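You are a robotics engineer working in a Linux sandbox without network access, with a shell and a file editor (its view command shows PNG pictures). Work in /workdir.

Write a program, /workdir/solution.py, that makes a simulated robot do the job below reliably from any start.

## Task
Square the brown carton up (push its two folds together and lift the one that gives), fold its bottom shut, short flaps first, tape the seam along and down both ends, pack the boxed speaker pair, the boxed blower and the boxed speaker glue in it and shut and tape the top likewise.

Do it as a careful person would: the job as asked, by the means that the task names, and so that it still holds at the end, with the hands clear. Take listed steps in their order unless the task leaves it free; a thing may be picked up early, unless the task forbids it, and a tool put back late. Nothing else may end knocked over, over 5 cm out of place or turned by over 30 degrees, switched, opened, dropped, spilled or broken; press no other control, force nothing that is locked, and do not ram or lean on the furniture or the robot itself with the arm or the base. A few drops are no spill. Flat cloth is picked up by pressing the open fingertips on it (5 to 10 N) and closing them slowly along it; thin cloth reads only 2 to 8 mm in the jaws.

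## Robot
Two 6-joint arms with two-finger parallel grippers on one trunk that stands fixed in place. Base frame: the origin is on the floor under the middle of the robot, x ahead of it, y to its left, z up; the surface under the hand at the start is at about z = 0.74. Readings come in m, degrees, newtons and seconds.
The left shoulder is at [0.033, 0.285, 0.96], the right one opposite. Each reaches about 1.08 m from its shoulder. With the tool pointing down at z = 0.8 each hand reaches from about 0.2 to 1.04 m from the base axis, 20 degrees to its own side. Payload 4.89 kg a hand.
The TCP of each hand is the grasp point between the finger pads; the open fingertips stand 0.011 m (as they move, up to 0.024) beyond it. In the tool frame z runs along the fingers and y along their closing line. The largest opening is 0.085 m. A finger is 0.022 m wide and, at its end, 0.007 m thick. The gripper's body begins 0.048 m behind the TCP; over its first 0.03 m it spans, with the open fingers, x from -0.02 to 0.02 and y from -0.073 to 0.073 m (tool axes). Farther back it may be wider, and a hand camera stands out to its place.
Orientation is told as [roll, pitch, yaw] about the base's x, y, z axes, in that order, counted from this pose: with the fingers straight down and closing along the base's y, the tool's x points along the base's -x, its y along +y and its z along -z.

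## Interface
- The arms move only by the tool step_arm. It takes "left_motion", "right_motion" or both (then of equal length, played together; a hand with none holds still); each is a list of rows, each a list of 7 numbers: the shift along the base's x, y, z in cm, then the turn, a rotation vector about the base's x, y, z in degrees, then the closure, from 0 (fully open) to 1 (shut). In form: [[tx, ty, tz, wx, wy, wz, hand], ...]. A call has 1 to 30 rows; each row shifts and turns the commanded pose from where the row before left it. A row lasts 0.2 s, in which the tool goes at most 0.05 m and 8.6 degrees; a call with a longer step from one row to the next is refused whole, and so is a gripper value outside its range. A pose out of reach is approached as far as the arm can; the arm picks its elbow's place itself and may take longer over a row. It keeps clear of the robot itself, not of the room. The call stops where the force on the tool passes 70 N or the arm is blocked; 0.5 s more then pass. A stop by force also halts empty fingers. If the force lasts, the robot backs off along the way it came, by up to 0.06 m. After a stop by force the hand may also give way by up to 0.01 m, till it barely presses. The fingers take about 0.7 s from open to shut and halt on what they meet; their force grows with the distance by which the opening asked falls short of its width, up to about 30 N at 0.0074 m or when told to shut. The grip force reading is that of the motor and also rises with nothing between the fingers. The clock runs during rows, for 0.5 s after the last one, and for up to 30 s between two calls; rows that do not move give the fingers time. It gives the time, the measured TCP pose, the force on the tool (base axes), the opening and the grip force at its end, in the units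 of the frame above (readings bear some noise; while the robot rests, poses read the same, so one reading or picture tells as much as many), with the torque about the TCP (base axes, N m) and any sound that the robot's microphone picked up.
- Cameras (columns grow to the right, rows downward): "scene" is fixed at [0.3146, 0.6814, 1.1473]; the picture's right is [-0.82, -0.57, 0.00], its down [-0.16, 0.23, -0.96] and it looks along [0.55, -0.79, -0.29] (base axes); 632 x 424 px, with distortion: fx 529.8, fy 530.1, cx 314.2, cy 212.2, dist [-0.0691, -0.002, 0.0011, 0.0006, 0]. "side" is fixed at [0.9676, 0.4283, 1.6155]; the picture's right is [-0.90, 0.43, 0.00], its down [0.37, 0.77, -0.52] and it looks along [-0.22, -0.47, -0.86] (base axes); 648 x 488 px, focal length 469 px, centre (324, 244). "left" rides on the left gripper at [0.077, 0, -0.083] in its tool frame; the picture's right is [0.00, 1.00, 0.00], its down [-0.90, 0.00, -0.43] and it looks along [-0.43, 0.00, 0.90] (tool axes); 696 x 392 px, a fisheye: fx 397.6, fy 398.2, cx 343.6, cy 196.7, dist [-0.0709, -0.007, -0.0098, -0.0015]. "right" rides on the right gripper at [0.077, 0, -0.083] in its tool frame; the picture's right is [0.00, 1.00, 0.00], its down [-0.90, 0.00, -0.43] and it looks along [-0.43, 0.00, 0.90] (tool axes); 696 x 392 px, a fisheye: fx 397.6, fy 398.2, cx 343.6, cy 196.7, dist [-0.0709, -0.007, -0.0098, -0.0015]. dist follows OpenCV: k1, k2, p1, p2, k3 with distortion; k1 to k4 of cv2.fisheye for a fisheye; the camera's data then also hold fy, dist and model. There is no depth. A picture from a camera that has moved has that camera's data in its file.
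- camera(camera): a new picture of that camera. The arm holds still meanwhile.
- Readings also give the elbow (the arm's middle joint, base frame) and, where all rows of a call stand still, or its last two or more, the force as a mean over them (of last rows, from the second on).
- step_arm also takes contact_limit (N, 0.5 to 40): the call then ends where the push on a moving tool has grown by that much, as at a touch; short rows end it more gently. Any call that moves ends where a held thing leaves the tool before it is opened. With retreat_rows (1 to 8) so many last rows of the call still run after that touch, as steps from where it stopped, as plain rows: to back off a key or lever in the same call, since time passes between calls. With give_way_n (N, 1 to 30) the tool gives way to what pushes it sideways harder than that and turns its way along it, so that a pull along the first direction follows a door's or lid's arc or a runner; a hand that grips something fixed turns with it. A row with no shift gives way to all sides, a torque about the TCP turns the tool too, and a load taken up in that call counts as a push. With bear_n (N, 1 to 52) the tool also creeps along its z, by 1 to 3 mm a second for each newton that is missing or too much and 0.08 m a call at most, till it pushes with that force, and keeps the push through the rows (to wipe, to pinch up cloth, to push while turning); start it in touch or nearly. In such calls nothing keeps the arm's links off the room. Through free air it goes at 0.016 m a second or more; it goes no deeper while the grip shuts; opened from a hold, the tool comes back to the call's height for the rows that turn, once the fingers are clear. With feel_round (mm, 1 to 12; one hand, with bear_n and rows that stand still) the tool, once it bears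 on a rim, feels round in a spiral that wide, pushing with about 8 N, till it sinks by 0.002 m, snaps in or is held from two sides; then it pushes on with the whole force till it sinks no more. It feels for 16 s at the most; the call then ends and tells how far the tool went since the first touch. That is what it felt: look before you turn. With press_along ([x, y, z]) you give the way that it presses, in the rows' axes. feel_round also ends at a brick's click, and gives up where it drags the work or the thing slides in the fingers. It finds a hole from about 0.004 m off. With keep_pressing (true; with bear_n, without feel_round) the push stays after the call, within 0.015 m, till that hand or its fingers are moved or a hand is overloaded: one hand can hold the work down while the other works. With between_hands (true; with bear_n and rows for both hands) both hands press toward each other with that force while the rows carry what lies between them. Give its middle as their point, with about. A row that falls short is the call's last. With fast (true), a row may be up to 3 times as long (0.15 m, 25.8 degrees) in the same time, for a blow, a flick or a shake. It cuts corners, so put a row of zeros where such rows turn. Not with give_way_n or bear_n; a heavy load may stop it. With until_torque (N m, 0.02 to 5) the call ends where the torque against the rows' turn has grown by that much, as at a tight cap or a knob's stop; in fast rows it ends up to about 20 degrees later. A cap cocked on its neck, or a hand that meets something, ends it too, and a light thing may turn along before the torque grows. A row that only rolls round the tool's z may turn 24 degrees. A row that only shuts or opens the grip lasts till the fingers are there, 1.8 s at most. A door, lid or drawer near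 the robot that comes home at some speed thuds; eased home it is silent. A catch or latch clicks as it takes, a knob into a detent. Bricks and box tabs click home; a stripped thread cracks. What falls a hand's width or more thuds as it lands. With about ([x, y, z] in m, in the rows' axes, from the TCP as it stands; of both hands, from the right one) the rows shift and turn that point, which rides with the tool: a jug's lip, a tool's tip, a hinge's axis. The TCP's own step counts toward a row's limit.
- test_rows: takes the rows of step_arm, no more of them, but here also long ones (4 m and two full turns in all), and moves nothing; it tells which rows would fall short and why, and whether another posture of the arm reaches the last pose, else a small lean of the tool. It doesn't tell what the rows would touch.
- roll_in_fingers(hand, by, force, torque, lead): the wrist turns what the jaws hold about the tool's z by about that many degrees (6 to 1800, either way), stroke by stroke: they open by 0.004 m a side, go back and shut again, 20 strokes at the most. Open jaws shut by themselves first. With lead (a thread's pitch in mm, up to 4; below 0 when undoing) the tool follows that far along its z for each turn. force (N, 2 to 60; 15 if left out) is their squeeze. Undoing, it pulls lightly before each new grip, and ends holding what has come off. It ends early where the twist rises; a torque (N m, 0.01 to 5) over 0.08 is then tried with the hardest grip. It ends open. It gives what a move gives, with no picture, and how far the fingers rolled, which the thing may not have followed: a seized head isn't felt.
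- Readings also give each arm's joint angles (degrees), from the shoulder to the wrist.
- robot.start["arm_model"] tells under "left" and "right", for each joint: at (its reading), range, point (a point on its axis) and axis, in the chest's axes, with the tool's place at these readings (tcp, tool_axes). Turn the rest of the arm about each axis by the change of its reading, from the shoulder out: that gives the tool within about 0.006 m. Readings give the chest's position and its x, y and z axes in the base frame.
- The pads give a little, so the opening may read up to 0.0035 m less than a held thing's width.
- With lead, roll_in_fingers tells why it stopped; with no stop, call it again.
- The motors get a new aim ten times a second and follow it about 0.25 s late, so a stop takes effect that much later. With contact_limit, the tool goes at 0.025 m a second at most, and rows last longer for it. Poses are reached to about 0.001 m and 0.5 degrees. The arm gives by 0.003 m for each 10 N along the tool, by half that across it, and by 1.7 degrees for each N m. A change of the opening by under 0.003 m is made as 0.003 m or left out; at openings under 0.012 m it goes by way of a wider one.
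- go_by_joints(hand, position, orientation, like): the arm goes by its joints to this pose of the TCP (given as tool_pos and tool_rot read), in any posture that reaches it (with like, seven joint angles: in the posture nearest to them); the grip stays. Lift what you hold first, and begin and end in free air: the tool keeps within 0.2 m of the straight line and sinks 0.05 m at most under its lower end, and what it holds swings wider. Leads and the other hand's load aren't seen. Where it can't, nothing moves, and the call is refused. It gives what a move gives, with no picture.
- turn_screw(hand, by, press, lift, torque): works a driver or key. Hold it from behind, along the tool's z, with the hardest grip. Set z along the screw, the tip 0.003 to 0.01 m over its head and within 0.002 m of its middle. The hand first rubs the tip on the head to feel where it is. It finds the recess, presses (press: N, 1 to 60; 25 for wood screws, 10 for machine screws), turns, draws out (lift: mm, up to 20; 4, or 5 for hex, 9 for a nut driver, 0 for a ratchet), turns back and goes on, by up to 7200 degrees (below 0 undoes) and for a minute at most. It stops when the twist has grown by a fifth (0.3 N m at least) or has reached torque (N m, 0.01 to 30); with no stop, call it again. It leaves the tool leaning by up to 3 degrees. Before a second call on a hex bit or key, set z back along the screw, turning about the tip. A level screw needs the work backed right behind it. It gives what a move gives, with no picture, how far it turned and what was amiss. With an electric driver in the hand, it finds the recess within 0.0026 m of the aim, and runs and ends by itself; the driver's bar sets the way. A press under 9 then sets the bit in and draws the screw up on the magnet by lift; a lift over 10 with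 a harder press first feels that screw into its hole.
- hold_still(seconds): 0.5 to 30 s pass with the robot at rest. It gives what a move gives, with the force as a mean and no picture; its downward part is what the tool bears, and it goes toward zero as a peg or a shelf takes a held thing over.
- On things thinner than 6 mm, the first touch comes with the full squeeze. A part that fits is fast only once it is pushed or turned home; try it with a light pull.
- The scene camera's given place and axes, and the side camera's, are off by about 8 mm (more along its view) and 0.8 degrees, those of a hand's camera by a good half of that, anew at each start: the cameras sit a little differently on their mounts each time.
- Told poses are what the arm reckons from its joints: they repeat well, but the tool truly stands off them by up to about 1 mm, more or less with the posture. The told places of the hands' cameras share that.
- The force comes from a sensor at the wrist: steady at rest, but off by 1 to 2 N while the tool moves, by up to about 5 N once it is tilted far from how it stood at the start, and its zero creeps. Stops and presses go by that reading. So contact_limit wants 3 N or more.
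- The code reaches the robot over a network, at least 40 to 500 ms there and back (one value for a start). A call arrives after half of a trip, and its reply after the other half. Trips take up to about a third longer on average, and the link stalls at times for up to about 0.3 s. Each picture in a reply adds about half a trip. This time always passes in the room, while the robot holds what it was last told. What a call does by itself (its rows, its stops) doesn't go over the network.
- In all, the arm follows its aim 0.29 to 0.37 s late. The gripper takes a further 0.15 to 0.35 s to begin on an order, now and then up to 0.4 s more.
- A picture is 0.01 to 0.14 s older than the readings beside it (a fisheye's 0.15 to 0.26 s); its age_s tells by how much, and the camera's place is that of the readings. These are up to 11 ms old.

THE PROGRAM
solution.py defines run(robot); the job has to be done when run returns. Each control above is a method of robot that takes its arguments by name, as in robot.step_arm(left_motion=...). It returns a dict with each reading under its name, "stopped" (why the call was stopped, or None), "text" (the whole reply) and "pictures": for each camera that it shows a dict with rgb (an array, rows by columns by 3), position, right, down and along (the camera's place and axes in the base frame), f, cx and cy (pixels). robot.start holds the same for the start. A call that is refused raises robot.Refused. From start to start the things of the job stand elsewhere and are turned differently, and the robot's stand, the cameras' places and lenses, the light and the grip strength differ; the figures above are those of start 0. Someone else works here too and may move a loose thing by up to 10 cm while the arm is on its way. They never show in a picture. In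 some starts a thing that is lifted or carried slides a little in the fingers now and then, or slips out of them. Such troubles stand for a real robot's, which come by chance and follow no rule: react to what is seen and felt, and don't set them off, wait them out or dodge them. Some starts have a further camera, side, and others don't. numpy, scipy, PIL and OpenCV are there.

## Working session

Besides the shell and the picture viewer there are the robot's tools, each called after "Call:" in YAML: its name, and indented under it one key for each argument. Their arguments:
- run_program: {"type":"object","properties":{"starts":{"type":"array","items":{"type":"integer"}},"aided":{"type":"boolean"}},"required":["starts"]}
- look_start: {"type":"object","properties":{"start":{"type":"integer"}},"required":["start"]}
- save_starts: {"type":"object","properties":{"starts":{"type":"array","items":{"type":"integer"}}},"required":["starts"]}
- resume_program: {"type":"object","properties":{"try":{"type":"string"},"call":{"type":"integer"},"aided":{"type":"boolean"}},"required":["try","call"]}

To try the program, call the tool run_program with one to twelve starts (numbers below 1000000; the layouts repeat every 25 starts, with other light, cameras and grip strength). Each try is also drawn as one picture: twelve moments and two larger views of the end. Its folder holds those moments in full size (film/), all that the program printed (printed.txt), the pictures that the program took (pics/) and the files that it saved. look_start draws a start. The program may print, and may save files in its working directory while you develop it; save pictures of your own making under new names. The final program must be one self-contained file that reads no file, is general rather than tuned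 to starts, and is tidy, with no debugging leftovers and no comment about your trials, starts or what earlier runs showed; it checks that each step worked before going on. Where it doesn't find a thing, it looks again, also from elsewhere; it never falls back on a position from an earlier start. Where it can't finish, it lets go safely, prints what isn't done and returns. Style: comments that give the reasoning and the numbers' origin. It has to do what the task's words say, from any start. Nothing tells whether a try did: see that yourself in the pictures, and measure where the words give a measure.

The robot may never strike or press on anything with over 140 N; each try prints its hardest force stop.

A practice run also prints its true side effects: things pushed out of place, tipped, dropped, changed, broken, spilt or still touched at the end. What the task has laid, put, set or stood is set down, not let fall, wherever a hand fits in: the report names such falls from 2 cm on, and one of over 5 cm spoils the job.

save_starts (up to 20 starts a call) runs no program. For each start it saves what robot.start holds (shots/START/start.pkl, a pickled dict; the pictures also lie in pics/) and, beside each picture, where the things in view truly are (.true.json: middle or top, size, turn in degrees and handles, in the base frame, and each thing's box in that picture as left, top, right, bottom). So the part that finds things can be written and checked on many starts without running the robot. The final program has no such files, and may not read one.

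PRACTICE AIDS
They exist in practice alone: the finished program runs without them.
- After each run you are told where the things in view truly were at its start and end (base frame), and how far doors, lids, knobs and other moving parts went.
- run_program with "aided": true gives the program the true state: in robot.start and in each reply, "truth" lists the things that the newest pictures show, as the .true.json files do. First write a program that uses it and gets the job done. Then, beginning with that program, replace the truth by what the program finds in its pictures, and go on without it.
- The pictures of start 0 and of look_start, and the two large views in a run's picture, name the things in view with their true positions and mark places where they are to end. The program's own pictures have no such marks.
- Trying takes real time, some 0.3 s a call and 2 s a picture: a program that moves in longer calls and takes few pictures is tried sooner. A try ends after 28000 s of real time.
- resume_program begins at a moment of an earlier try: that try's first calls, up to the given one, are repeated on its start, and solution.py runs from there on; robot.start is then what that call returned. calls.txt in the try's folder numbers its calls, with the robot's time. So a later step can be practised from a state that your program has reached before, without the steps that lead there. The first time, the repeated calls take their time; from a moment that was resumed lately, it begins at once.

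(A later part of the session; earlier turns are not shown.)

Call:
run_program:
  starts: [27,30,33,34,36,39,40,41,42,43,44,47]
  aided: true

```text
start 27: the program ran to its end; ended at 289 s after 150 calls; force stops 0; side effects: none; picture: runs/052_start27/film.png
truly, at the start (base frame, m): brown carton middle [0.795, -0.145, 0.742], turned -98.0 degrees; boxed speaker pair middle [0.913, 0.156, 0.755], turned -106.0 degrees; brown carton inside top [0.751, -0.138, 0.818], turned -98.0 degrees; boxed blower middle [0.92, 0.013, 0.755], turned -94.0 degrees; boxed speaker glue middle [0.774, 0.155, 0.758], turned -168.0 degrees; brown carton back bottom flap middle [0.686, -0.28, 0.751], turned to 0.0 degrees (shut 90.0, open 0.0); brown carton right bottom flap middle [0.685, -0.315, 0.744], turned to -0.0 degrees (shut 90.0, open 0.0); brown carton back wall middle [0.774, -0.293, 0.751], turned to 178.0 degrees (shut 90.0, open 0.0); brown carton right wall middle [0.769, -0.328, 0.744], turned to 2.0 degrees (shut 90.0, open 0.0); brown carton front bottom flap middle [0.708, -0.132, 0.742], turned to 0.0 degrees (shut 90.0, open 0.0); brown carton left bottom flap middle [0.716, -0.098, 0.748], turned to 0.0 degrees (shut 90.0, open 0.0); brown carton right top flap middle [0.853, -0.34, 0.744], turned to -0.0 degrees (shut 90.0, open 0.0); brown carton back top flap middle [0.862, -0.306, 0.751], turned to 0.0 degrees (shut 90.0, open 0.0); brown carton left wall middle [0.8, -0.11, 0.748], turned to 2.0 degrees (shut 90.0, open 0.0)
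truly, at the end (base frame, m): brown carton middle [0.422, -0.323, 0.116], turned -71.0 degrees; boxed speaker pair middle [0.92, 0.233, 0.755], turned -106.0 degrees; brown carton inside top [0.464, -0.309, 0.04], turned -71.0 degrees; boxed blower middle [0.819, 0.191, 0.755], turned -95.0 degrees; boxed speaker glue middle [0.712, 0.177, 0.758], turned -168.0 degrees; red tape gun middle [0.884, -0.636, 0.769], turned -11.0 degrees
truly, parts that move: brown carton back bottom flap turns from 90 (shut) to 0 (open) degrees: 0 at the start, 0 to 0 on the way, 0 at the end; brown carton right bottom flap turns from 90 (shut) to 0 (open) degrees: -0 at the start, -0 to -0 on the way, -0 at the end; brown carton back wall turns from 90 (shut) to 0 (open) degrees: 178 at the start, 80.9 to 178 on the way, 81 at the end; brown carton right wall turns from 90 (shut) to 0 (open) degrees: 2 at the start, 2 to 99.1 on the way, 99 at the end; brown carton front bottom flap turns from 90 (shut) to 0 (open) degrees: 0 at the start, 0 to 0 on the way, 0 at the end; brown carton left bottom flap turns from 90 (shut) to 0 (open) degrees: 0 at the start, 0 to 0 on the way, 0 at the end; brown carton right top flap turns from 90 (shut) to 0 (open) degrees: -0 at the start, -0 to -0 on the way, -0 at the end; brown carton back top flap turns from 90 (shut) to 0 (open) degrees: 0 at the start, 0 to 0 on the way, 0 at the end
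[22] table (0 0.650 0.390) C (0.813 -0.036 -8.3) G (0.887 -0.635 -10.3)
[96] at <lambda>:1540 open_up:989 squeeze:332 C[0.75,-0.159,0.742] y-90 t0 a2 b0/-0/0/0 t0/0/0/-0
Trouble: nothing lies between the hands
[150] FAILED the carton is not to be seen (square:1540 work:1489 find2:1728 find:877)
[150] 0@0 1@22 2@79 t=288 C[0.422,-0.323,0.116] y-71 t180 a99 b0/-0/0/0 t0/0/0/-0

start 30: the program ran to its end; ended at 1105 s after 550 calls; force stops 0; side effects: none; picture: runs/052_start30/film.png
truly, at the start (base frame, m): brown carton middle [0.724, -0.176, 0.742], turned -83.0 degrees; boxed speaker pair middle [0.994, 0.118, 0.755], turned 122.0 degrees; brown carton inside top [0.679, -0.181, 0.818], turned -83.0 degrees; boxed blower middle [0.868, 0.057, 0.755], turned -34.0 degrees; boxed speaker glue middle [0.736, 0.01, 0.758], turned -73.0 degrees; brown carton back bottom flap middle [0.652, -0.335, 0.751], turned to 0.0 degrees (shut 90.0, open 0.0); brown carton front bottom flap middle [0.635, -0.186, 0.742], turned to 0.0 degrees (shut 90.0, open 0.0); brown carton left bottom flap middle [0.635, -0.151, 0.748], turned to 0.0 degrees (shut 90.0, open 0.0); brown carton back wall middle [0.741, -0.325, 0.751], turned to 178.0 degrees (shut 90.0, open 0.0); brown carton left wall middle [0.72, -0.141, 0.748], turned to 2.0 degrees (shut 90.0, open 0.0); brown carton back top flap middle [0.829, -0.315, 0.751], turned to 0.0 degrees (shut 90.0, open 0.0); brown carton front top flap middle [0.812, -0.166, 0.742], turned to 0.0 degrees (shut 90.0, open 0.0); brown carton left top flap middle [0.804, -0.132, 0.748], turned to 0.0 degrees (shut 90.0, open 0.0)
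truly, at the end (base frame, m): brown carton middle [0.668, -0.136, 0.792], turned 157.0 degrees; boxed speaker pair middle [0.713, -0.07, 0.762], turned 157.0 degrees; brown carton inside top [0.698, -0.065, 0.748], turned 157.0 degrees; boxed blower middle [0.698, -0.065, 0.792], turned -23.0 degrees; boxed speaker glue middle [0.763, -0.091, 0.795], turned -113.0 degrees; brown carton right top flap middle [0.627, -0.034, 0.838], turned to 91.0 degrees (shut 90.0, open 0.0); brown carton right wall middle [0.592, -0.02, 0.792], turned to 87.5 degrees (shut 90.0, open 0.0); brown carton back top flap middle [0.707, -0.027, 0.843], turned to 90.3 degrees (shut 90.0, open 0.0); brown carton front top flap middle [0.683, -0.1, 0.843], turned to 90.2 degrees (shut 90.0, open 0.0); brown carton back wall middle [0.721, 0.009, 0.792], turned to 92.5 degrees (shut 90.0, open 0.0); brown carton left top flap middle [0.762, -0.093, 0.839], turned to 90.0 degrees (shut 90.0, open 0.0); brown carton back bottom flap middle [0.707, -0.027, 0.742], turned to 90.0 degrees (shut 90.0, open 0.0); brown carton front bottom flap middle [0.683, -0.1, 0.742], turned to 90.0 degrees (shut 90.0, open 0.0); brown carton left wall middle [0.798, -0.106, 0.792], turned to 87.5 degrees (shut 90.0, open 0.0); brown carton left bottom flap middle [0.762, -0.093, 0.745], turned to 89.7 degrees (shut 90.0, open 0.0)
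truly, parts that move: brown carton back bottom flap turns from 90 (shut) to 0 (open) degrees: 0 at the start, -1.2 to 90.4 on the way, 90 at the end; brown carton front bottom flap turns from 90 (shut) to 0 (open) degrees: 0 at the start, -1.5 to 90.3 on the way, 90 at the end; brown carton left bottom flap turns from 90 (shut) to 0 (open) degrees: 0 at the start, -0.5 to 165.3 on the way, 89.7 at the end; brown carton back wall turns from 90 (shut) to 0 (open) degrees: 178 at the start, 45 to 178 on the way, 92.5 at the end; brown carton left wall turns from 90 (shut) to 0 (open) degrees: 2 at the start, 2 to 135 on the way, 87.5 at the end; brown carton back top flap turns from 90 (shut) to 0 (open) degrees: 0 at the start, 0 to 90.4 on the way, 90.3 at the end; brown carton front top flap turns from 90 (shut) to 0 (open) degrees: 0 at the start, 0 to 90.3 on the way, 90.2 at the end; brown carton left top flap turns from 90 (shut) to 0 (open) degrees: 0 at the start, 0 to 97.9 on the way, 90 at the end
[22] table (0 0.590 0.390) C (0.710 -0.067 6.7) G (0.919 -0.601 9.2)
[197] grip tape gun (-0.053 -0.018 0.025 40.3) was (-0.054 -0.018 0.028 33) true (-0.055 -0.017 0.026 40.0)
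[270] grip tape gun (-0.054 -0.018 0.025 39.7) was (-0.054 -0.018 0.028 33) true (-0.056 -0.017 0.026 40.1)
[462] grip tape gun (-0.056 -0.018 0.026 41.1) was (-0.054 -0.018 0.028 33) true (-0.058 -0.017 0.027 41.1)
[466] find carton (upright (0.692 -0.062 -22.4) 92.2 (49.9 84.2 53.5 90.1)) calls 3 OFF (-3.0 2.0 0.636)
[531] grip tape gun (-0.058 -0.018 0.025 40.4) was (-0.054 -0.018 0.028 33) true (-0.059 -0.018 0.026 40.0)
[550] 0@0 1@22 2@79 3@117 4@143 5@151 6@186 7@289 8@325 9@407 10@415 11@451 DONE t=1105 C[0.668,-0.136,0.792] y157 t90 a88 b90/90/90/90 t90/90/90/91

start 33: the program ran to its end; ended at 1023 s after 555 calls; force stops 0; side effects: none; picture: runs/052_start33/film.png
truly, at the start (base frame, m): brown carton middle [0.771, -0.078, 0.742], turned -86.0 degrees; boxed speaker pair middle [1.045, 0.13, 0.755], turned 149.0 degrees; brown carton inside top [0.726, -0.081, 0.818], turned -86.0 degrees; boxed blower middle [0.877, 0.277, 0.755], turned 63.0 degrees; boxed speaker glue middle [0.913, 0.061, 0.758], turned -64.0 degrees; brown carton back bottom flap middle [0.692, -0.234, 0.751], turned to 0.0 degrees (shut 90.0, open 0.0); brown carton right bottom flap middle [0.698, -0.268, 0.744], turned to -0.0 degrees (shut 90.0, open 0.0); brown carton front bottom flap middle [0.682, -0.084, 0.742], turned to 0.0 degrees (shut 90.0, open 0.0); brown carton left bottom flap middle [0.684, -0.049, 0.748], turned to 0.0 degrees (shut 90.0, open 0.0); brown carton back wall middle [0.78, -0.228, 0.751], turned to 178.0 degrees (shut 90.0, open 0.0); brown carton right wall middle [0.783, -0.263, 0.744], turned to 2.0 degrees (shut 90.0, open 0.0); brown carton left wall middle [0.768, -0.043, 0.748], turned to 2.0 degrees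 (shut 90.0, open 0.0); brown carton back top flap middle [0.869, -0.222, 0.751], turned to 0.0 degrees (shut 90.0, open 0.0); brown carton right top flap middle [0.867, -0.257, 0.744], turned to -0.0 degrees (shut 90.0, open 0.0); brown carton front top flap middle [0.859, -0.072, 0.742], turned to 0.0 degrees (shut 90.0, open 0.0); brown carton left top flap middle [0.853, -0.038, 0.748], turned to 0.0 degrees (shut 90.0, open 0.0)
truly, at the end (base frame, m): brown carton middle [0.708, -0.137, 0.792], turned 157.0 degrees; boxed speaker pair middle [0.752, -0.073, 0.762], turned -23.0 degrees; brown carton inside top [0.738, -0.067, 0.748], turned 157.0 degrees; boxed blower middle [0.739, -0.069, 0.792], turned -23.0 degrees; boxed speaker glue middle [0.802, -0.094, 0.795], turned -23.0 degrees; brown carton right top flap middle [0.668, -0.035, 0.839], turned to 90.0 degrees (shut 90.0, open 0.0); brown carton right wall middle [0.632, -0.022, 0.792], turned to 87.4 degrees (shut 90.0, open 0.0); brown carton back top flap middle [0.747, -0.029, 0.843], turned to 90.3 degrees (shut 90.0, open 0.0); brown carton front top flap middle [0.723, -0.102, 0.843], turned to 90.2 degrees (shut 90.0, open 0.0); brown carton back wall middle [0.762, 0.007, 0.792], turned to 92.6 degrees (shut 90.0, open 0.0); brown carton right bottom flap middle [0.668, -0.035, 0.745], turned to 89.7 degrees (shut 90.0, open 0.0); brown carton left top flap middle [0.802, -0.095, 0.839], turned to 90.0 degrees (shut 90.0, open 0.0); brown carton back bottom flap middle [0.747, -0.029, 0.742], turned to 90.0 degrees (shut 90.0, open 0.0); brown carton front bottom flap middle [0.723, -0.102, 0.742], turned to 90.0 degrees (shut 90.0, open 0.0); brown carton left wall middle [0.838, -0.109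, 0.792], turned to 87.4 degrees (shut 90.0, open 0.0); brown carton left bottom flap middle [0.802, -0.095, 0.745], turned to 89.7 degrees (shut 90.0, open 0.0)
truly, parts that move: brown carton back bottom flap turns from 90 (shut) to 0 (open) degrees: 0 at the start, -0.8 to 90.3 on the way, 90 at the end; brown carton right bottom flap turns from 90 (shut) to 0 (open) degrees: -0 at the start, -0 to 99.9 on the way, 89.7 at the end; brown carton front bottom flap turns from 90 (shut) to 0 (open) degrees: 0 at the start, -1.5 to 90.3 on the way, 90 at the end; brown carton left bottom flap turns from 90 (shut) to 0 (open) degrees: 0 at the start, 0 to 162.3 on the way, 89.7 at the end; brown carton back wall turns from 90 (shut) to 0 (open) degrees: 178 at the start, 45 to 178 on the way, 92.6 at the end; brown carton right wall turns from 90 (shut) to 0 (open) degrees: 2 at the start, 2 to 135 on the way, 87.4 at the end; brown carton left wall turns from 90 (shut) to 0 (open) degrees: 2 at the start, 2 to 135 on the way, 87.4 at the end; brown carton back top flap turns from 90 (shut) to 0 (open) degrees: 0 at the start, 0 to 90.3 on the way, 90.3 at the end
[22] table (0 0.640 0.490) C (0.763 0.030 3.6) G (0.835 -0.546 11.0)
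[42] find speaker pair (speaker pair (0.923 0.376 -45.7)) calls 3 GUESS (0.930 0.370 -31.0)
[181] grip tape gun (-0.054 -0.018 0.027 43.0) was (-0.054 -0.018 0.028 33) true (-0.056 -0.018 0.027 43.0)
[242] grip tape gun (-0.054 -0.018 0.027 42.3) was (-0.054 -0.018 0.028 33) true (-0.055 -0.018 0.028 42.1)
[335] grip blower None was (0.012 0.000 0.028 0)
[338] grip blower (0.011 0.000 0.034 -4.6) was (0.012 0.000 0.028 0)
[361] grip speaker glue None was (-0.005 0.000 0.031 15)
[364] grip speaker glue None was (-0.005 0.000 0.031 15)
[364] at stow:1639 C[0.715,-0.131,0.792] y157 t90 a88 b90/90/90/90 t1/0/1/0
Trouble: the speaker glue has slipped in the fingers
[462] grip tape gun (-0.056 -0.018 0.026 39.2) was (-0.054 -0.018 0.028 33) true (-0.059 -0.018 0.027 39.8)
[536] grip tape gun (-0.057 -0.018 0.026 40.6) was (-0.054 -0.018 0.028 33) true (-0.059 -0.018 0.026 40.6)
[555] 0@0 1@22 2@64 3@102 4@127 5@135 6@170 7@261 8@292 9@406 10@414 11@451 DONE t=1023 C[0.708,-0.137,0.792] y157 t90 a87 b90/90/90/90 t90/90/90/90

start 34: the program ran to its end; ended at 552 s after 261 calls; force stops 0; side effects: none; picture: runs/052_start34/film.png
truly, at the start (base frame, m): brown carton middle [0.842, -0.074, 0.742], turned -116.0 degrees; boxed speaker pair middle [0.95, 0.233, 0.755], turned -80.0 degrees; brown carton inside top [0.802, -0.055, 0.818], turned -116.0 degrees; boxed blower middle [0.799, 0.193, 0.755], turned -79.0 degrees; boxed speaker glue middle [0.652, 0.038, 0.758], turned -104.0 degrees; brown carton right bottom flap middle [0.684, -0.202, 0.744], turned to -0.0 degrees (shut 90.0, open 0.0); brown carton back bottom flap middle [0.696, -0.169, 0.751], turned to 0.0 degrees (shut 90.0, open 0.0); brown carton back wall middle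 [0.776, -0.209, 0.751], turned to 178.0 degrees (shut 90.0, open 0.0); brown carton back top flap middle [0.855, -0.248, 0.751], turned to 0.0 degrees (shut 90.0, open 0.0); brown carton front bottom flap middle [0.763, -0.035, 0.742], turned to 0.0 degrees (shut 90.0, open 0.0); brown carton left bottom flap middle [0.782, -0.005, 0.748], turned to 0.0 degrees (shut 90.0, open 0.0); brown carton left wall middle [0.858, -0.043, 0.748], turned to 2.0 degrees (shut 90.0, open 0.0); brown carton front top flap middle [0.922, -0.114, 0.742], turned to 0.0 degrees (shut 90.0, open 0.0); brown carton left top flap middle [0.934, -0.081, 0.748], turned to 0.0 degrees (shut 90.0, open 0.0)
truly, at the end (base frame, m): brown carton middle [0.656, -0.121, 0.866], turned -21.0 degrees; boxed speaker pair middle [0.925, 0.239, 0.755], turned -81.0 degrees; brown carton inside top [0.683, -0.049, 0.911], turned -21.0 degrees; boxed blower middle [0.799, 0.193, 0.755], turned -79.0 degrees; boxed speaker glue middle [0.662, 0.186, 0.758], turned -104.0 degrees; brown carton back bottom flap middle [0.706, -0.008, 0.94], turned to 52.8 degrees (shut 90.0, open 0.0); brown carton back wall middle [0.717, 0.02, 0.866], turned to 92.5 degrees (shut 90.0, open 0.0); brown carton left bottom flap middle [0.617, -0.025, 0.913], turned to 89.8 degrees (shut 90.0, open 0.0); brown carton right bottom flap middle [0.756, -0.075, 0.914], turned to 88.7 degrees (shut 90.0, open 0.0); brown carton front bottom flap middle [0.667, -0.092, 0.94], turned to 53.2 degrees (shut 90.0, open 0.0); brown carton left wall middle [0.582, -0.01, 0.866], turned to 87.5 degrees (shut 90.0, open 0.0); brown carton back top flap middle [0.716, 0.02, 0.778], turned to 1.3 degrees (shut 90.0, open 0.0); brown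 carton right wall middle [0.791, -0.09, 0.866], turned to 87.5 degrees (shut 90.0, open 0.0); red tape gun middle [0.904, -0.33, 0.767], turned -120.0 degrees; brown carton left top flap middle [0.582, -0.01, 0.782], turned to 0.0 degrees (shut 90.0, open 0.0); brown carton right top flap middle [0.79, -0.09, 0.782], turned to 0.7 degrees (shut 90.0, open 0.0)
truly, parts that move: brown carton right bottom flap turns from 90 (shut) to 0 (open) degrees: -0 at the start, -0.1 to 98.2 on the way, 88.7 at the end; brown carton back bottom flap turns from 90 (shut) to 0 (open) degrees: 0 at the start, -0.9 to 90.3 on the way, 52.8 at the end; brown carton back wall turns from 90 (shut) to 0 (open) degrees: 178 at the start, 45 to 178 on the way, 92.5 at the end; brown carton back top flap turns from 90 (shut) to 0 (open) degrees: 0 at the start, -0.1 to 2.6 on the way, 1.3 at the end; brown carton front bottom flap turns from 90 (shut) to 0 (open) degrees: 0 at the start, -1.5 to 90.3 on the way, 53.2 at the end; brown carton left bottom flap turns from 90 (shut) to 0 (open) degrees: 0 at the start, -0.4 to 162.3 on the way, 89.8 at the end; brown carton left wall turns from 90 (shut) to 0 (open) degrees: 2 at the start, 2 to 135 on the way, 87.5 at the end; brown carton front top flap turns from 90 (shut) to 0 (open) degrees: 0 at the start, 0 to 1.5 on the way, 1.2 at the end
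[22] table (0 0.600 0.440) C (0.891 0.026 -26.1) G (0.918 -0.549 -1.8) tape gun OFF (0.370 3.7 0.185)
[77] find carton (lying (0.818 -0.067 -33.2) 2.0 (0.144 -0.146 -0.133 0.149)) calls 4 GUESS (0.782 -0.069 -26.2)
[195] grip tape gun (-0.057 -0.017 0.028 40.2) was (-0.054 -0.018 0.028 33) true (-0.056 -0.018 0.026 39.9)
[207] at run_tape:1583 tape_seam:1303 move:215 C[0.663,-0.124,0.866] y-21 t90 a87 b87/90/87/90 t1/0/1/1
Trouble: what the right hand held has slipped out
[261] FAILED the tape gun is not to be seen (tape:1569 return_gun:1595 find2:1728 find:877)
[261] 0@0 1@22 2@63 3@113 4@138 5@146 6@184 t=550 C[0.656,-0.121,0.866] y-21 t90 a88 b53/89/53/90 t1/0/1/1

start 36: the program ran to its end; ended at 1190 s after 548 calls; force stops 0; side effects: none; picture: runs/052_start36/film.png
truly, at the start (base frame, m): brown carton middle [0.868, -0.165, 0.742], turned -99.0 degrees; boxed speaker pair middle [0.875, 0.128, 0.755], turned -100.0 degrees; brown carton inside top [0.824, -0.158, 0.818], turned -99.0 degrees; boxed blower middle [0.731, 0.139, 0.755], turned 72.0 degrees; boxed speaker glue middle [0.697, -0.009, 0.758], turned 5.0 degrees; brown carton back bottom flap middle [0.757, -0.299, 0.751], turned to 0.0 degrees (shut 90.0, open 0.0); brown carton right bottom flap middle [0.756, -0.335, 0.744], turned to -0.0 degrees (shut 90.0, open 0.0); brown carton front bottom flap middle [0.78, -0.151, 0.742], turned to 0.0 degrees (shut 90.0, open 0.0); brown carton back wall middle [0.845, -0.313, 0.751], turned to 178.0 degrees (shut 90.0, open 0.0); brown carton left bottom flap middle [0.79, -0.117, 0.748], turned to 0.0 degrees (shut 90.0, open 0.0)
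truly, at the end (base frame, m): brown carton middle [0.673, -0.14, 0.792], turned 156.0 degrees; boxed speaker pair middle [0.716, -0.077, 0.762], turned -24.0 degrees; brown carton inside top [0.704, -0.07, 0.748], turned 156.0 degrees; boxed blower middle [0.701, -0.07, 0.792], turned 156.0 degrees; boxed speaker glue middle [0.768, -0.1, 0.795], turned -24.0 degrees; brown carton right top flap middle [0.634, -0.037, 0.839], turned to 90.7 degrees (shut 90.0, open 0.0); brown carton right wall middle [0.599, -0.023, 0.792], turned to 87.5 degrees (shut 90.0, open 0.0); brown carton back top flap middle [0.714, -0.032, 0.843], turned to 90.3 degrees (shut 90.0, open 0.0); brown carton front top flap middle [0.688, -0.105, 0.843], turned to 90.2 degrees (shut 90.0, open 0.0); brown carton back wall middle [0.729, 0.003, 0.792], turned to 92.5 degrees (shut 90.0, open 0.0); brown carton left top flap middle [0.768, -0.1, 0.839], turned to 90.0 degrees (shut 90.0, open 0.0); brown carton back bottom flap middle [0.714, -0.032, 0.742], turned to 90.0 degrees (shut 90.0, open 0.0); brown carton front bottom flap middle [0.688, -0.105, 0.742], turned to 90.0 degrees (shut 90.0, open 0.0); brown carton left wall middle [0.803, -0.114, 0.792], turned to 87.5 degrees (shut 90.0, open 0.0); brown carton left bottom flap middle [0.768, -0.1, 0.745], turned to 89.7 degrees (shut 90.0, open 0.0)
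truly, parts that move: brown carton back bottom flap turns from 90 (shut) to 0 (open) degrees: 0 at the start, -1.1 to 90.5 on the way, 90 at the end; brown carton right bottom flap turns from 90 (shut) to 0 (open) degrees: -0 at the start, -0.4 to 98.4 on the way, 89.7 at the end; brown carton front bottom flap turns from 90 (shut) to 0 (open) degrees: 0 at the start, -1.5 to 90.3 on the way, 90 at the end; brown carton back wall turns from 90 (shut) to 0 (open) degrees: 178 at the start, 45 to 178 on the way, 92.5 at the end; brown carton left bottom flap turns from 90 (shut) to 0 (open) degrees: 0 at the start, -0.3 to 166.2 on the way, 89.7 at the end; brown carton back top flap turns from 90 (shut) to 0 (open) degrees: 0 at the start, 0 to 90.4 on the way, 90.3 at the end; brown carton right wall turns from 90 (shut) to 0 (open) degrees: 2 at the start, 2 to 135 on the way, 87.5 at the end; brown carton left wall turns from 90 (shut) to 0 (open) degrees: 2 at the start, 2 to 135 on the way, 87.5 at the end
[22] table (0 0.600 0.430) C (0.885 -0.057 -9.1) G (0.881 -0.514 3.0)
[209] grip tape gun (-0.056 -0.017 0.025 39.8) was (-0.054 -0.018 0.028 33) true (-0.057 -0.017 0.025 40.0)
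[271] grip tape gun (-0.056 -0.017 0.025 39.0) was (-0.054 -0.018 0.028 33) true (-0.057 -0.016 0.025 39.2)
[460] grip tape gun (-0.057 -0.017 0.026 40.8) was (-0.054 -0.018 0.028 33) true (-0.058 -0.018 0.026 41.1)
[529] grip tape gun (-0.058 -0.017 0.026 39.8) was (-0.054 -0.018 0.028 33) true (-0.059 -0.017 0.025 40.2)
[548] 0@0 1@22 2@79 3@127 4@153 5@161 6@198 7@290 8@322 9@404 10@412 11@449 DONE t=1190 C[0.673,-0.14,0.792] y156 t90 a88 b90/90/90/90 t90/90/90/91

start 39: the program ran to its end; ended at 790 s after 423 calls; force stops 0; side effects: none; picture: runs/052_start39/film.png
truly, at the start (base frame, m): brown carton middle [0.777, -0.089, 0.742], turned -97.0 degrees; boxed speaker pair middle [0.946, 0.258, 0.755], turned -33.0 degrees; brown carton inside top [0.732, -0.084, 0.818], turned -97.0 degrees; boxed blower middle [0.923, 0.076, 0.755], turned -134.0 degrees; boxed speaker glue middle [0.666, 0.205, 0.758], turned 80.0 degrees; brown carton back bottom flap middle [0.671, -0.228, 0.751], turned to 0.0 degrees (shut 90.0, open 0.0); brown carton right bottom flap middle [0.671, -0.263, 0.744], turned to -0.0 degrees (shut 90.0, open 0.0); brown carton back wall middle [0.76, -0.238, 0.751], turned to 178.0 degrees (shut 90.0, open 0.0); brown carton back top flap middle [0.848, -0.248, 0.751], turned to 0.0 degrees (shut 90.0, open 0.0); brown carton front bottom flap middle [0.688, -0.079, 0.742], turned to 0.0 degrees (shut 90.0, open 0.0); red tape gun middle [0.843, -0.444, 0.769], turned 20.0 degrees; brown carton left bottom flap middle [0.696, -0.045, 0.748], turned to 0.0 degrees (shut 90.0, open 0.0); brown carton left wall middle [0.781, -0.054, 0.748], turned to 2.0 degrees (shut 90.0, open 0.0); brown carton front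 top flap middle [0.865, -0.099, 0.742], turned to 0.0 degrees (shut 90.0, open 0.0); brown carton left top flap middle [0.865, -0.064, 0.748], turned to 0.0 degrees (shut 90.0, open 0.0)
truly, at the end (base frame, m): brown carton middle [0.666, -0.124, 0.866], turned -19.0 degrees; boxed speaker pair middle [0.924, 0.279, 0.755], turned -33.0 degrees; brown carton inside top [0.69, -0.051, 0.911], turned -19.0 degrees; boxed blower middle [0.853, 0.198, 0.755], turned -133.0 degrees; boxed speaker glue middle [0.666, 0.205, 0.758], turned 80.0 degrees; brown carton back bottom flap middle [0.709, -0.017, 0.917], turned to 90.3 degrees (shut 90.0, open 0.0); brown carton back wall middle [0.721, 0.02, 0.866], turned to 92.6 degrees (shut 90.0, open 0.0); brown carton left bottom flap middle [0.623, -0.03, 0.913], turned to 90.7 degrees (shut 90.0, open 0.0); red tape gun middle [0.855, -0.534, 0.786], turned 12.0 degrees; brown carton right bottom flap middle [0.764, -0.074, 0.913], turned to 90.0 degrees (shut 90.0, open 0.0); brown carton front bottom flap middle [0.678, -0.088, 0.917], turned to 90.2 degrees (shut 90.0, open 0.0); brown carton left wall middle [0.587, -0.016, 0.866], turned to 87.4 degrees (shut 90.0, open 0.0); brown carton back top flap middle [0.72, 0.018, 0.778], turned to 2.0 degrees (shut 90.0, open 0.0); brown carton right wall middle [0.799, -0.088, 0.866], turned to 87.4 degrees (shut 90.0, open 0.0); brown carton left top flap middle [0.587, -0.016, 0.782], turned to 0.0 degrees (shut 90.0, open 0.0); brown carton right top flap middle [0.799, -0.088, 0.782], turned to -0.0 degrees (shut 90.0, open 0.0)
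truly, parts that move: brown carton back bottom flap turns from 90 (shut) to 0 (open) degrees: 0 at the start, -0.6 to 90.4 on the way, 90.3 at the end; brown carton right bottom flap turns from 90 (shut) to 0 (open) degrees: -0 at the start, -0.2 to 99 on the way, 90 at the end; brown carton back wall turns from 90 (shut) to 0 (open) degrees: 178 at the start, 45 to 178 on the way, 92.6 at the end; brown carton back top flap turns from 90 (shut) to 0 (open) degrees: 0 at the start, 0 to 2 on the way, 2 at the end; brown carton front bottom flap turns from 90 (shut) to 0 (open) degrees: 0 at the start, -1.2 to 90.3 on the way, 90.2 at the end; brown carton left bottom flap turns from 90 (shut) to 0 (open) degrees: 0 at the start, 0 to 162.5 on the way, 90.7 at the end; brown carton left wall turns from 90 (shut) to 0 (open) degrees: 2 at the start, 2 to 135 on the way, 87.4 at the end; brown carton front top flap turns from 90 (shut) to 0 (open) degrees: 0 at the start, 0 to 1.6 on the way, 0.2 at the end
[22] table (0 0.600 0.480) C (0.789 0.019 -6.6) G (0.842 -0.444 20.2)
[194] grip tape gun (-0.053 -0.018 0.025 39.8) was (-0.054 -0.018 0.028 33) true (-0.055 -0.017 0.026 39.9)
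[261] grip tape gun (-0.055 -0.018 0.024 38.6) was (-0.054 -0.018 0.028 33) true (-0.056 -0.017 0.025 38.9)
No tape yet on the seam and the near end
[291] grip tape gun (-0.055 -0.018 0.026 40.9) was (-0.054 -0.018 0.028 33) true (-0.057 -0.018 0.027 40.7)
[350] grip tape gun (-0.058 -0.018 0.025 40.4) was (-0.054 -0.018 0.028 33) true (-0.060 -0.017 0.026 40.7)
[352] at lay_down:1590 put_back:1242 carry:1227 C[0.666,-0.124,0.866] y-19 t90 a87 b90/90/90/91 t0/0/2/-0
Trouble: what the right hand held has slipped out
[360] find tape gun ((0.832 -0.513 4.3)) calls 6 GUESS (0.845 -0.448 20.4)
[368] grip tape gun (-0.055 -0.018 0.026 41.0) was (-0.054 -0.018 0.028 33) true (-0.057 -0.018 0.027 41.0)
[370] at lay_down:1590 put_back:1242 carry:1227 C[0.666,-0.124,0.866] y-19 t90 a87 b90/90/90/91 t0/0/2/-0
Trouble: what the right hand held has slipped out
[423] FAILED the tape gun is not to be seen (tape:1569 return_gun:1595 find2:1728 find:877)
[423] 0@0 1@22 2@63 3@114 4@139 5@147 6@183 t=789 C[0.666,-0.124,0.866] y-19 t90 a87 b90/90/90/91 t0/0/2/-0

start 40: the program ran to its end; ended at 497 s after 279 calls; force stops 0; side effects: none; picture: runs/052_start40/film.png
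truly, at the start (base frame, m): brown carton middle [0.806, -0.23, 0.742], turned -70.0 degrees; boxed speaker pair middle [0.879, 0.196, 0.755], turned -34.0 degrees; brown carton inside top [0.764, -0.245, 0.818], turned -70.0 degrees; boxed blower middle [0.714, 0.029, 0.755], turned -89.0 degrees; boxed speaker glue middle [0.866, 0.059, 0.758], turned -107.0 degrees; brown carton back bottom flap middle [0.773, -0.401, 0.751], turned to 0.0 degrees (shut 90.0, open 0.0); brown carton front bottom flap middle [0.722, -0.26, 0.742], turned to 0.0 degrees (shut 90.0, open 0.0); brown carton left bottom flap middle [0.714, -0.225, 0.748], turned to 0.0 degrees (shut 90.0, open 0.0); brown carton back wall middle [0.856, -0.371, 0.751], turned to 178.0 degrees (shut 90.0, open 0.0); brown carton left wall middle [0.794, -0.197, 0.748], turned to 2.0 degrees (shut 90.0, open 0.0)
truly, at the end (base frame, m): brown carton middle [0.697, -0.124, 0.866], turned -18.0 degrees; boxed speaker pair middle [0.916, 0.242, 0.755], turned -32.0 degrees; brown carton inside top [0.72, -0.051, 0.911], turned -18.0 degrees; boxed blower middle [0.719, 0.187, 0.755], turned -89.0 degrees; boxed speaker glue middle [0.821, 0.188, 0.758], turned -107.0 degrees; brown carton back bottom flap middle [0.741, -0.009, 0.94], turned to 52.8 degrees (shut 90.0, open 0.0); brown carton back wall middle [0.75, 0.02, 0.866], turned to 92.5 degrees (shut 90.0, open 0.0); brown carton left bottom flap middle [0.653, -0.031, 0.914], turned to 89.2 degrees (shut 90.0, open 0.0); brown carton right bottom flap middle [0.794, -0.073, 0.914], turned to 88.7 degrees (shut 90.0, open 0.0); brown carton front bottom flap middle [0.706, -0.095, 0.94], turned to 53.0 degrees (shut 90.0, open 0.0); brown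 carton left wall middle [0.617, -0.018, 0.866], turned to 87.5 degrees (shut 90.0, open 0.0); brown carton back top flap middle [0.75, 0.019, 0.778], turned to 1.4 degrees (shut 90.0, open 0.0); brown carton right wall middle [0.83, -0.086, 0.866], turned to 87.5 degrees (shut 90.0, open 0.0); brown carton left top flap middle [0.617, -0.018, 0.782], turned to 0.0 degrees (shut 90.0, open 0.0); brown carton right top flap middle [0.829, -0.086, 0.782], turned to 1.3 degrees (shut 90.0, open 0.0); brown carton front top flap middle [0.697, -0.124, 0.778], turned to 1.1 degrees (shut 90.0, open 0.0)
truly, parts that move: brown carton back bottom flap turns from 90 (shut) to 0 (open) degrees: 0 at the start, -0.3 to 90.3 on the way, 52.8 at the end; brown carton front bottom flap turns from 90 (shut) to 0 (open) degrees: 0 at the start, 0 to 90.3 on the way, 53 at the end; brown carton left bottom flap turns from 90 (shut) to 0 (open) degrees: 0 at the start, 0 to 161.7 on the way, 89.2 at the end; brown carton back wall turns from 90 (shut) to 0 (open) degrees: 178 at the start, 45 to 178 on the way, 92.5 at the end; brown carton left wall turns from 90 (shut) to 0 (open) degrees: 2 at the start, 2 to 135 on the way, 87.5 at the end; brown carton back top flap turns from 90 (shut) to 0 (open) degrees: 0 at the start, 0 to 3 on the way, 1.4 at the end; brown carton left top flap turns from 90 (shut) to 0 (open) degrees: 0 at the start, 0 to 0 on the way, 0 at the end; brown carton front top flap turns from 90 (shut) to 0 (open) degrees: 0 at the start, 0 to 1.5 on the way, 1.1 at the end
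[33] find blower (blower (0.715 0.029 91.7)) calls 11 GUESS (0 0 0)
[33] table (0 0.640 0.390) C (0.769 -0.127 19.7) G (0.869 -0.577 12.6) speaker glue OFF (0.718 -0.233 2.7)
[104] find carton (lying (0.699 -0.071 18.6) 1.477 (0.436 -0.185 0.103 0.364)) calls 4 GUESS (0.678 -0.061 19.6)
[220] grip tape gun (-0.053 -0.018 0.024 39.1) was (-0.054 -0.018 0.028 33) true (-0.054 -0.018 0.025 38.9)
[231] at run_tape:1583 tape_seam:1303 move:215 C[0.703,-0.125,0.866] y-18 t90 a87 b86/90/87/90 t1/0/2/1
Trouble: what the right hand held has slipped out
[279] FAILED the tape gun is not to be seen (tape:1569 return_gun:1595 find2:1728 find:877)
[279] 0@0 1@33 2@90 3@141 4@165 5@173 6@209 t=497 C[0.697,-0.124,0.866] y-18 t90 a88 b53/89/53/89 t1/0/1/1

start 41: the program ran to its end; ended at 1173 s after 530 calls; force stops 0; side effects: none; picture: runs/052_start41/film.png
truly, at the start (base frame, m): brown carton middle [0.837, -0.169, 0.742], turned -71.0 degrees; boxed speaker pair middle [0.901, 0.224, 0.755], turned -165.0 degrees; brown carton inside top [0.795, -0.183, 0.818], turned -71.0 degrees; boxed blower middle [0.92, 0.055, 0.755], turned 114.0 degrees; boxed speaker glue middle [0.721, 0.075, 0.758], turned -150.0 degrees; brown carton front bottom flap middle [0.753, -0.198, 0.742], turned to 0.0 degrees (shut 90.0, open 0.0); brown carton left bottom flap middle [0.745, -0.163, 0.748], turned to 0.0 degrees (shut 90.0, open 0.0); brown carton back bottom flap middle [0.802, -0.34, 0.751], turned to 0.0 degrees (shut 90.0, open 0.0); brown carton right bottom flap middle [0.817, -0.372, 0.744], turned to -0.0 degrees (shut 90.0, open 0.0); brown carton left wall middle [0.826, -0.136, 0.748], turned to 2.0 degrees (shut 90.0, open 0.0); brown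 carton back wall middle [0.886, -0.311, 0.751], turned to 178.0 degrees (shut 90.0, open 0.0); brown carton left top flap middle [0.906, -0.108, 0.748], turned to 0.0 degrees (shut 90.0, open 0.0); brown carton front top flap middle [0.921, -0.14, 0.742], turned to 0.0 degrees (shut 90.0, open 0.0); brown carton back top flap middle [0.97, -0.282, 0.751], turned to 0.0 degrees (shut 90.0, open 0.0); red tape gun middle [0.848, -0.556, 0.769], turned 10.0 degrees
truly, at the end (base frame, m): brown carton middle [0.71, -0.136, 0.792], turned 157.0 degrees; boxed speaker pair middle [0.753, -0.072, 0.762], turned 157.0 degrees; brown carton inside top [0.74, -0.065, 0.748], turned 157.0 degrees; boxed blower middle [0.736, -0.066, 0.792], turned 157.0 degrees; boxed speaker glue middle [0.804, -0.093, 0.795], turned -113.0 degrees; brown carton right top flap middle [0.67, -0.034, 0.837], turned to 93.4 degrees (shut 90.0, open 0.0); brown carton right wall middle [0.634, -0.021, 0.792], turned to 87.5 degrees (shut 90.0, open 0.0); brown carton back top flap middle [0.749, -0.027, 0.843], turned to 90.3 degrees (shut 90.0, open 0.0); brown carton front top flap middle [0.725, -0.101, 0.843], turned to 90.2 degrees (shut 90.0, open 0.0); brown carton back wall middle [0.764, 0.008, 0.792], turned to 92.5 degrees (shut 90.0, open 0.0); brown carton left top flap middle [0.805, -0.094, 0.839], turned to 90.0 degrees (shut 90.0, open 0.0); brown carton back bottom flap middle [0.749, -0.027, 0.742], turned to 90.0 degrees (shut 90.0, open 0.0); brown carton front bottom flap middle [0.725, -0.101, 0.742], turned to 90.0 degrees (shut 90.0, open 0.0); brown carton left wall middle [0.84, -0.107, 0.792], turned to 87.5 degrees (shut 90.0, open 0.0); brown carton left bottom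 flap middle [0.805, -0.094, 0.745], turned to 89.7 degrees (shut 90.0, open 0.0); red tape gun middle [0.848, -0.559, 0.769], turned 10.0 degrees
truly, parts that move: brown carton front bottom flap turns from 90 (shut) to 0 (open) degrees: 0 at the start, 0 to 90.3 on the way, 90 at the end; brown carton left bottom flap turns from 90 (shut) to 0 (open) degrees: 0 at the start, 0 to 167.8 on the way, 89.7 at the end; brown carton back bottom flap turns from 90 (shut) to 0 (open) degrees: 0 at the start, -0.2 to 90.5 on the way, 90 at the end; brown carton right bottom flap turns from 90 (shut) to 0 (open) degrees: -0 at the start, -0 to 96.7 on the way, 89.7 at the end; brown carton left wall turns from 90 (shut) to 0 (open) degrees: 2 at the start, 2 to 135 on the way, 87.5 at the end; brown carton back wall turns from 90 (shut) to 0 (open) degrees: 178 at the start, 45 to 178 on the way, 92.5 at the end; brown carton left top flap turns from 90 (shut) to 0 (open) degrees: 0 at the start, 0 to 96.9 on the way, 90 at the end; brown carton front top flap turns from 90 (shut) to 0 (open) degrees: 0 at the start, -0.4 to 90.3 on the way, 90.2 at the end
[22] table (0 0.640 0.440) C (0.800 -0.066 19.0) G (0.846 -0.556 10.9)
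[60] find speaker pair (speaker pair (0.930 0.335 -49.4)) calls 6 GUESS (0.899 0.222 15.0)
[259] grip tape gun (-0.057 -0.018 0.026 38.2) was (-0.054 -0.018 0.028 33) true (-0.059 -0.017 0.027 38.1)
[327] grip speaker pair (0.003 0.000 0.033 -0.558) was (0.000 0.000 0.029 0)
[449] grip tape gun (-0.056 -0.018 0.032 41.0) was (-0.054 -0.018 0.028 33) true (-0.057 -0.017 0.032 41.2)
[511] grip tape gun (-0.056 -0.018 0.032 41.0) was (-0.054 -0.018 0.028 33) true (-0.057 -0.017 0.032 40.7)
[530] 0@0 1@22 2@82 3@119 4@142 5@150 6@185 7@278 8@310 9@392 10@400 11@438 DONE t=1172 C[0.71,-0.136,0.792] y157 t90 a88 b90/90/90/90 t90/90/90/93

start 42: the program ran to its end; ended at 1000 s after 541 calls; force stops 0; side effects: none; picture: runs/052_start42/film.png
truly, at the start (base frame, m): brown carton middle [0.788, -0.102, 0.742], turned -81.0 degrees; boxed speaker pair middle [1.016, 0.201, 0.755], turned -64.0 degrees; brown carton inside top [0.744, -0.109, 0.818], turned -81.0 degrees; boxed blower middle [0.703, 0.15, 0.755], turned -145.0 degrees; boxed speaker glue middle [0.861, 0.106, 0.758], turned 131.0 degrees; brown carton front bottom flap middle [0.7, -0.116, 0.742], turned to 0.0 degrees (shut 90.0, open 0.0); brown carton left bottom flap middle [0.699, -0.08, 0.748], turned to 0.0 degrees (shut 90.0, open 0.0); brown carton back bottom flap middle [0.723, -0.264, 0.751], turned to 0.0 degrees (shut 90.0, open 0.0); brown carton right bottom flap middle [0.732, -0.298, 0.744], turned to -0.0 degrees (shut 90.0, open 0.0); brown carton left wall middle [0.783, -0.067, 0.748], turned to 2.0 degrees (shut 90.0, open 0.0); brown carton back wall middle [0.811, -0.25, 0.751], turned to 178.0 degrees (shut 90.0, open 0.0); brown carton right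 wall middle [0.816, -0.285, 0.744], turned to 2.0 degrees (shut 90.0, open 0.0)
truly, at the end (base frame, m): brown carton middle [0.67, -0.136, 0.792], turned 157.0 degrees; boxed speaker pair middle [0.714, -0.069, 0.762], turned -23.0 degrees; brown carton inside top [0.7, -0.065, 0.748], turned 157.0 degrees; boxed blower middle [0.701, -0.066, 0.792], turned 157.0 degrees; boxed speaker glue middle [0.765, -0.091, 0.795], turned 157.0 degrees; brown carton right top flap middle [0.63, -0.034, 0.839], turned to 90.0 degrees (shut 90.0, open 0.0); brown carton right wall middle [0.594, -0.02, 0.792], turned to 87.5 degrees (shut 90.0, open 0.0); brown carton back top flap middle [0.709, -0.027, 0.843], turned to 90.3 degrees (shut 90.0, open 0.0); brown carton front top flap middle [0.685, -0.101, 0.843], turned to 90.2 degrees (shut 90.0, open 0.0); brown carton back wall middle [0.724, 0.008, 0.792], turned to 92.5 degrees (shut 90.0, open 0.0); brown carton left top flap middle [0.764, -0.094, 0.839], turned to 90.0 degrees (shut 90.0, open 0.0); brown carton back bottom flap middle [0.709, -0.027, 0.742], turned to 90.0 degrees (shut 90.0, open 0.0); brown carton front bottom flap middle [0.685, -0.101, 0.742], turned to 90.0 degrees (shut 90.0, open 0.0); brown carton left wall middle [0.8, -0.107, 0.792], turned to 87.5 degrees (shut 90.0, open 0.0); brown carton left bottom flap middle [0.764, -0.094, 0.745], turned to 89.7 degrees (shut 90.0, open 0.0); red tape gun middle [0.842, -0.534, 0.769], turned 32.0 degrees
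truly, parts that move: brown carton front bottom flap turns from 90 (shut) to 0 (open) degrees: 0 at the start, -1.5 to 90.3 on the way, 90 at the end; brown carton left bottom flap turns from 90 (shut) to 0 (open) degrees: 0 at the start, 0 to 163 on the way, 89.7 at the end; brown carton back bottom flap turns from 90 (shut) to 0 (open) degrees: 0 at the start, -0.7 to 90.3 on the way, 90 at the end; brown carton right bottom flap turns from 90 (shut) to 0 (open) degrees: -0 at the start, -0.1 to 98.7 on the way, 89.7 at the end; brown carton left wall turns from 90 (shut) to 0 (open) degrees: 2 at the start, 2 to 135 on the way, 87.5 at the end; brown carton back wall turns from 90 (shut) to 0 (open) degrees: 178 at the start, 45 to 178 on the way, 92.5 at the end; brown carton right wall turns from 90 (shut) to 0 (open) degrees: 2 at the start, 2 to 135 on the way, 87.5 at the end; brown carton left top flap turns from 90 (shut) to 0 (open) degrees: 0 at the start, 0 to 97 on the way, 90 at the end
[22] table (0 0.600 0.490) C (0.771 0.007 8.6) G (0.846 -0.534 32.9)
[200] grip tape gun (-0.057 -0.018 0.027 39.0) was (-0.054 -0.018 0.028 33) true (-0.057 -0.017 0.027 39.2)
[204] find carton (upended (0.693 -0.053 -19.9) 86.3 (87.4 82.9 54.2 89.1)) calls 3 OFF (-0.668 -0.618 0.146) STATE 87.6 (50.1 88.7 52.8 89.6)
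[271] grip tape gun (-0.058 -0.018 0.026 39.8) was (-0.054 -0.018 0.028 33) true (-0.058 -0.017 0.026 40.2)
[460] grip tape gun (-0.056 -0.018 0.030 45.2) was (-0.054 -0.018 0.028 33) true (-0.056 -0.017 0.029 45.5)
[522] grip tape gun (-0.057 -0.018 0.032 44.1) was (-0.054 -0.018 0.028 33) true (-0.057 -0.017 0.031 44.1)
[541] 0@0 1@22 2@79 3@121 4@146 5@154 6@189 7@290 8@322 9@404 10@412 11@449 DONE t=1000 C[0.67,-0.136,0.792] y157 t90 a88 b90/90/90/90 t90/90/90/90

start 43: the program ran to its end; ended at 1140 s after 566 calls; force stops 0; side effects: none; picture: runs/052_start43/film.png
truly, at the start (base frame, m): brown carton middle [0.792, -0.155, 0.742], turned -85.0 degrees; boxed speaker pair middle [1.028, 0.123, 0.755], turned 28.0 degrees; brown carton inside top [0.747, -0.159, 0.818], turned -85.0 degrees; boxed blower middle [0.728, 0.027, 0.755], turned -149.0 degrees; boxed speaker glue middle [0.733, 0.129, 0.758], turned 33.0 degrees; brown carton back bottom flap middle [0.715, -0.312, 0.751], turned to 0.0 degrees (shut 90.0, open 0.0); brown carton right bottom flap middle [0.722, -0.346, 0.744], turned to -0.0 degrees (shut 90.0, open 0.0); brown carton back wall middle [0.804, -0.305, 0.751], turned to 178.0 degrees (shut 90.0, open 0.0); brown carton right wall middle [0.806, -0.34, 0.744], turned to 2.0 degrees (shut 90.0, open 0.0); brown carton front bottom flap middle [0.703, -0.162, 0.742], turned to 0.0 degrees (shut 90.0, open 0.0); brown carton back top flap middle [0.892, -0.298, 0.751], turned to 0.0 degrees (shut 90.0, open 0.0); brown carton left bottom flap middle [0.704, -0.127, 0.748], turned to 0.0 degrees (shut 90.0, open 0.0); brown carton left wall middle [0.789, -0.12, 0.748], turned to 2.0 degrees (shut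 90.0, open 0.0); brown carton front top flap middle [0.88, -0.148, 0.742], turned to 0.0 degrees (shut 90.0, open 0.0); brown carton left top flap middle [0.874, -0.114, 0.748], turned to 0.0 degrees (shut 90.0, open 0.0)
truly, at the end (base frame, m): brown carton middle [0.666, -0.133, 0.792], turned 156.0 degrees; boxed speaker pair middle [0.712, -0.067, 0.762], turned -24.0 degrees; brown carton inside top [0.697, -0.063, 0.748], turned 156.0 degrees; boxed blower middle [0.699, -0.061, 0.792], turned 156.0 degrees; boxed speaker glue middle [0.764, -0.091, 0.795], turned 66.0 degrees; brown carton right top flap middle [0.627, -0.031, 0.839], turned to 90.0 degrees (shut 90.0, open 0.0); brown carton back top flap middle [0.707, -0.025, 0.843], turned to 90.3 degrees (shut 90.0, open 0.0); brown carton right wall middle [0.592, -0.017, 0.792], turned to 87.5 degrees (shut 90.0, open 0.0); brown carton front top flap middle [0.682, -0.098, 0.843], turned to 90.2 degrees (shut 90.0, open 0.0); brown carton back wall middle [0.722, 0.01, 0.792], turned to 92.5 degrees (shut 90.0, open 0.0); brown carton left top flap middle [0.761, -0.093, 0.839], turned to 90.0 degrees (shut 90.0, open 0.0); brown carton back bottom flap middle [0.707, -0.025, 0.742], turned to 90.0 degrees (shut 90.0, open 0.0); brown carton front bottom flap middle [0.682, -0.098, 0.742], turned to 90.0 degrees (shut 90.0, open 0.0); brown carton left wall middle [0.797, -0.107, 0.792], turned to 87.5 degrees (shut 90.0, open 0.0); brown carton left bottom flap middle [0.761, -0.093, 0.745], turned to 89.7 degrees (shut 90.0, open 0.0)
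truly, parts that move: brown carton back bottom flap turns from 90 (shut) to 0 (open) degrees: 0 at the start, -1.5 to 90.5 on the way, 90 at the end; brown carton right bottom flap turns from 90 (shut) to 0 (open) degrees: -0 at the start, -0.7 to 98.7 on the way, 89.7 at the end; brown carton back wall turns from 90 (shut) to 0 (open) degrees: 178 at the start, 45 to 178 on the way, 92.5 at the end; brown carton right wall turns from 90 (shut) to 0 (open) degrees: 2 at the start, 2 to 135 on the way, 87.5 at the end; brown carton front bottom flap turns from 90 (shut) to 0 (open) degrees: 0 at the start, -1.5 to 90.3 on the way, 90 at the end; brown carton back top flap turns from 90 (shut) to 0 (open) degrees: 0 at the start, 0 to 90.3 on the way, 90.3 at the end; brown carton left bottom flap turns from 90 (shut) to 0 (open) degrees: 0 at the start, -0.5 to 165.7 on the way, 89.7 at the end; brown carton left wall turns from 90 (shut) to 0 (open) degrees: 2 at the start, 2 to 135 on the way, 87.5 at the end
[22] table (0 0.600 0.390) C (0.783 -0.045 4.5) G (0.933 -0.599 -2.4)
[95] find speaker glue (speaker glue (0.684 0.205 56.3)) calls 3 GUESS (0.691 0.188 33.6)
[390] grip blower (0.014 0.000 0.029 -5.6) was (0.012 0.000 0.028 0)
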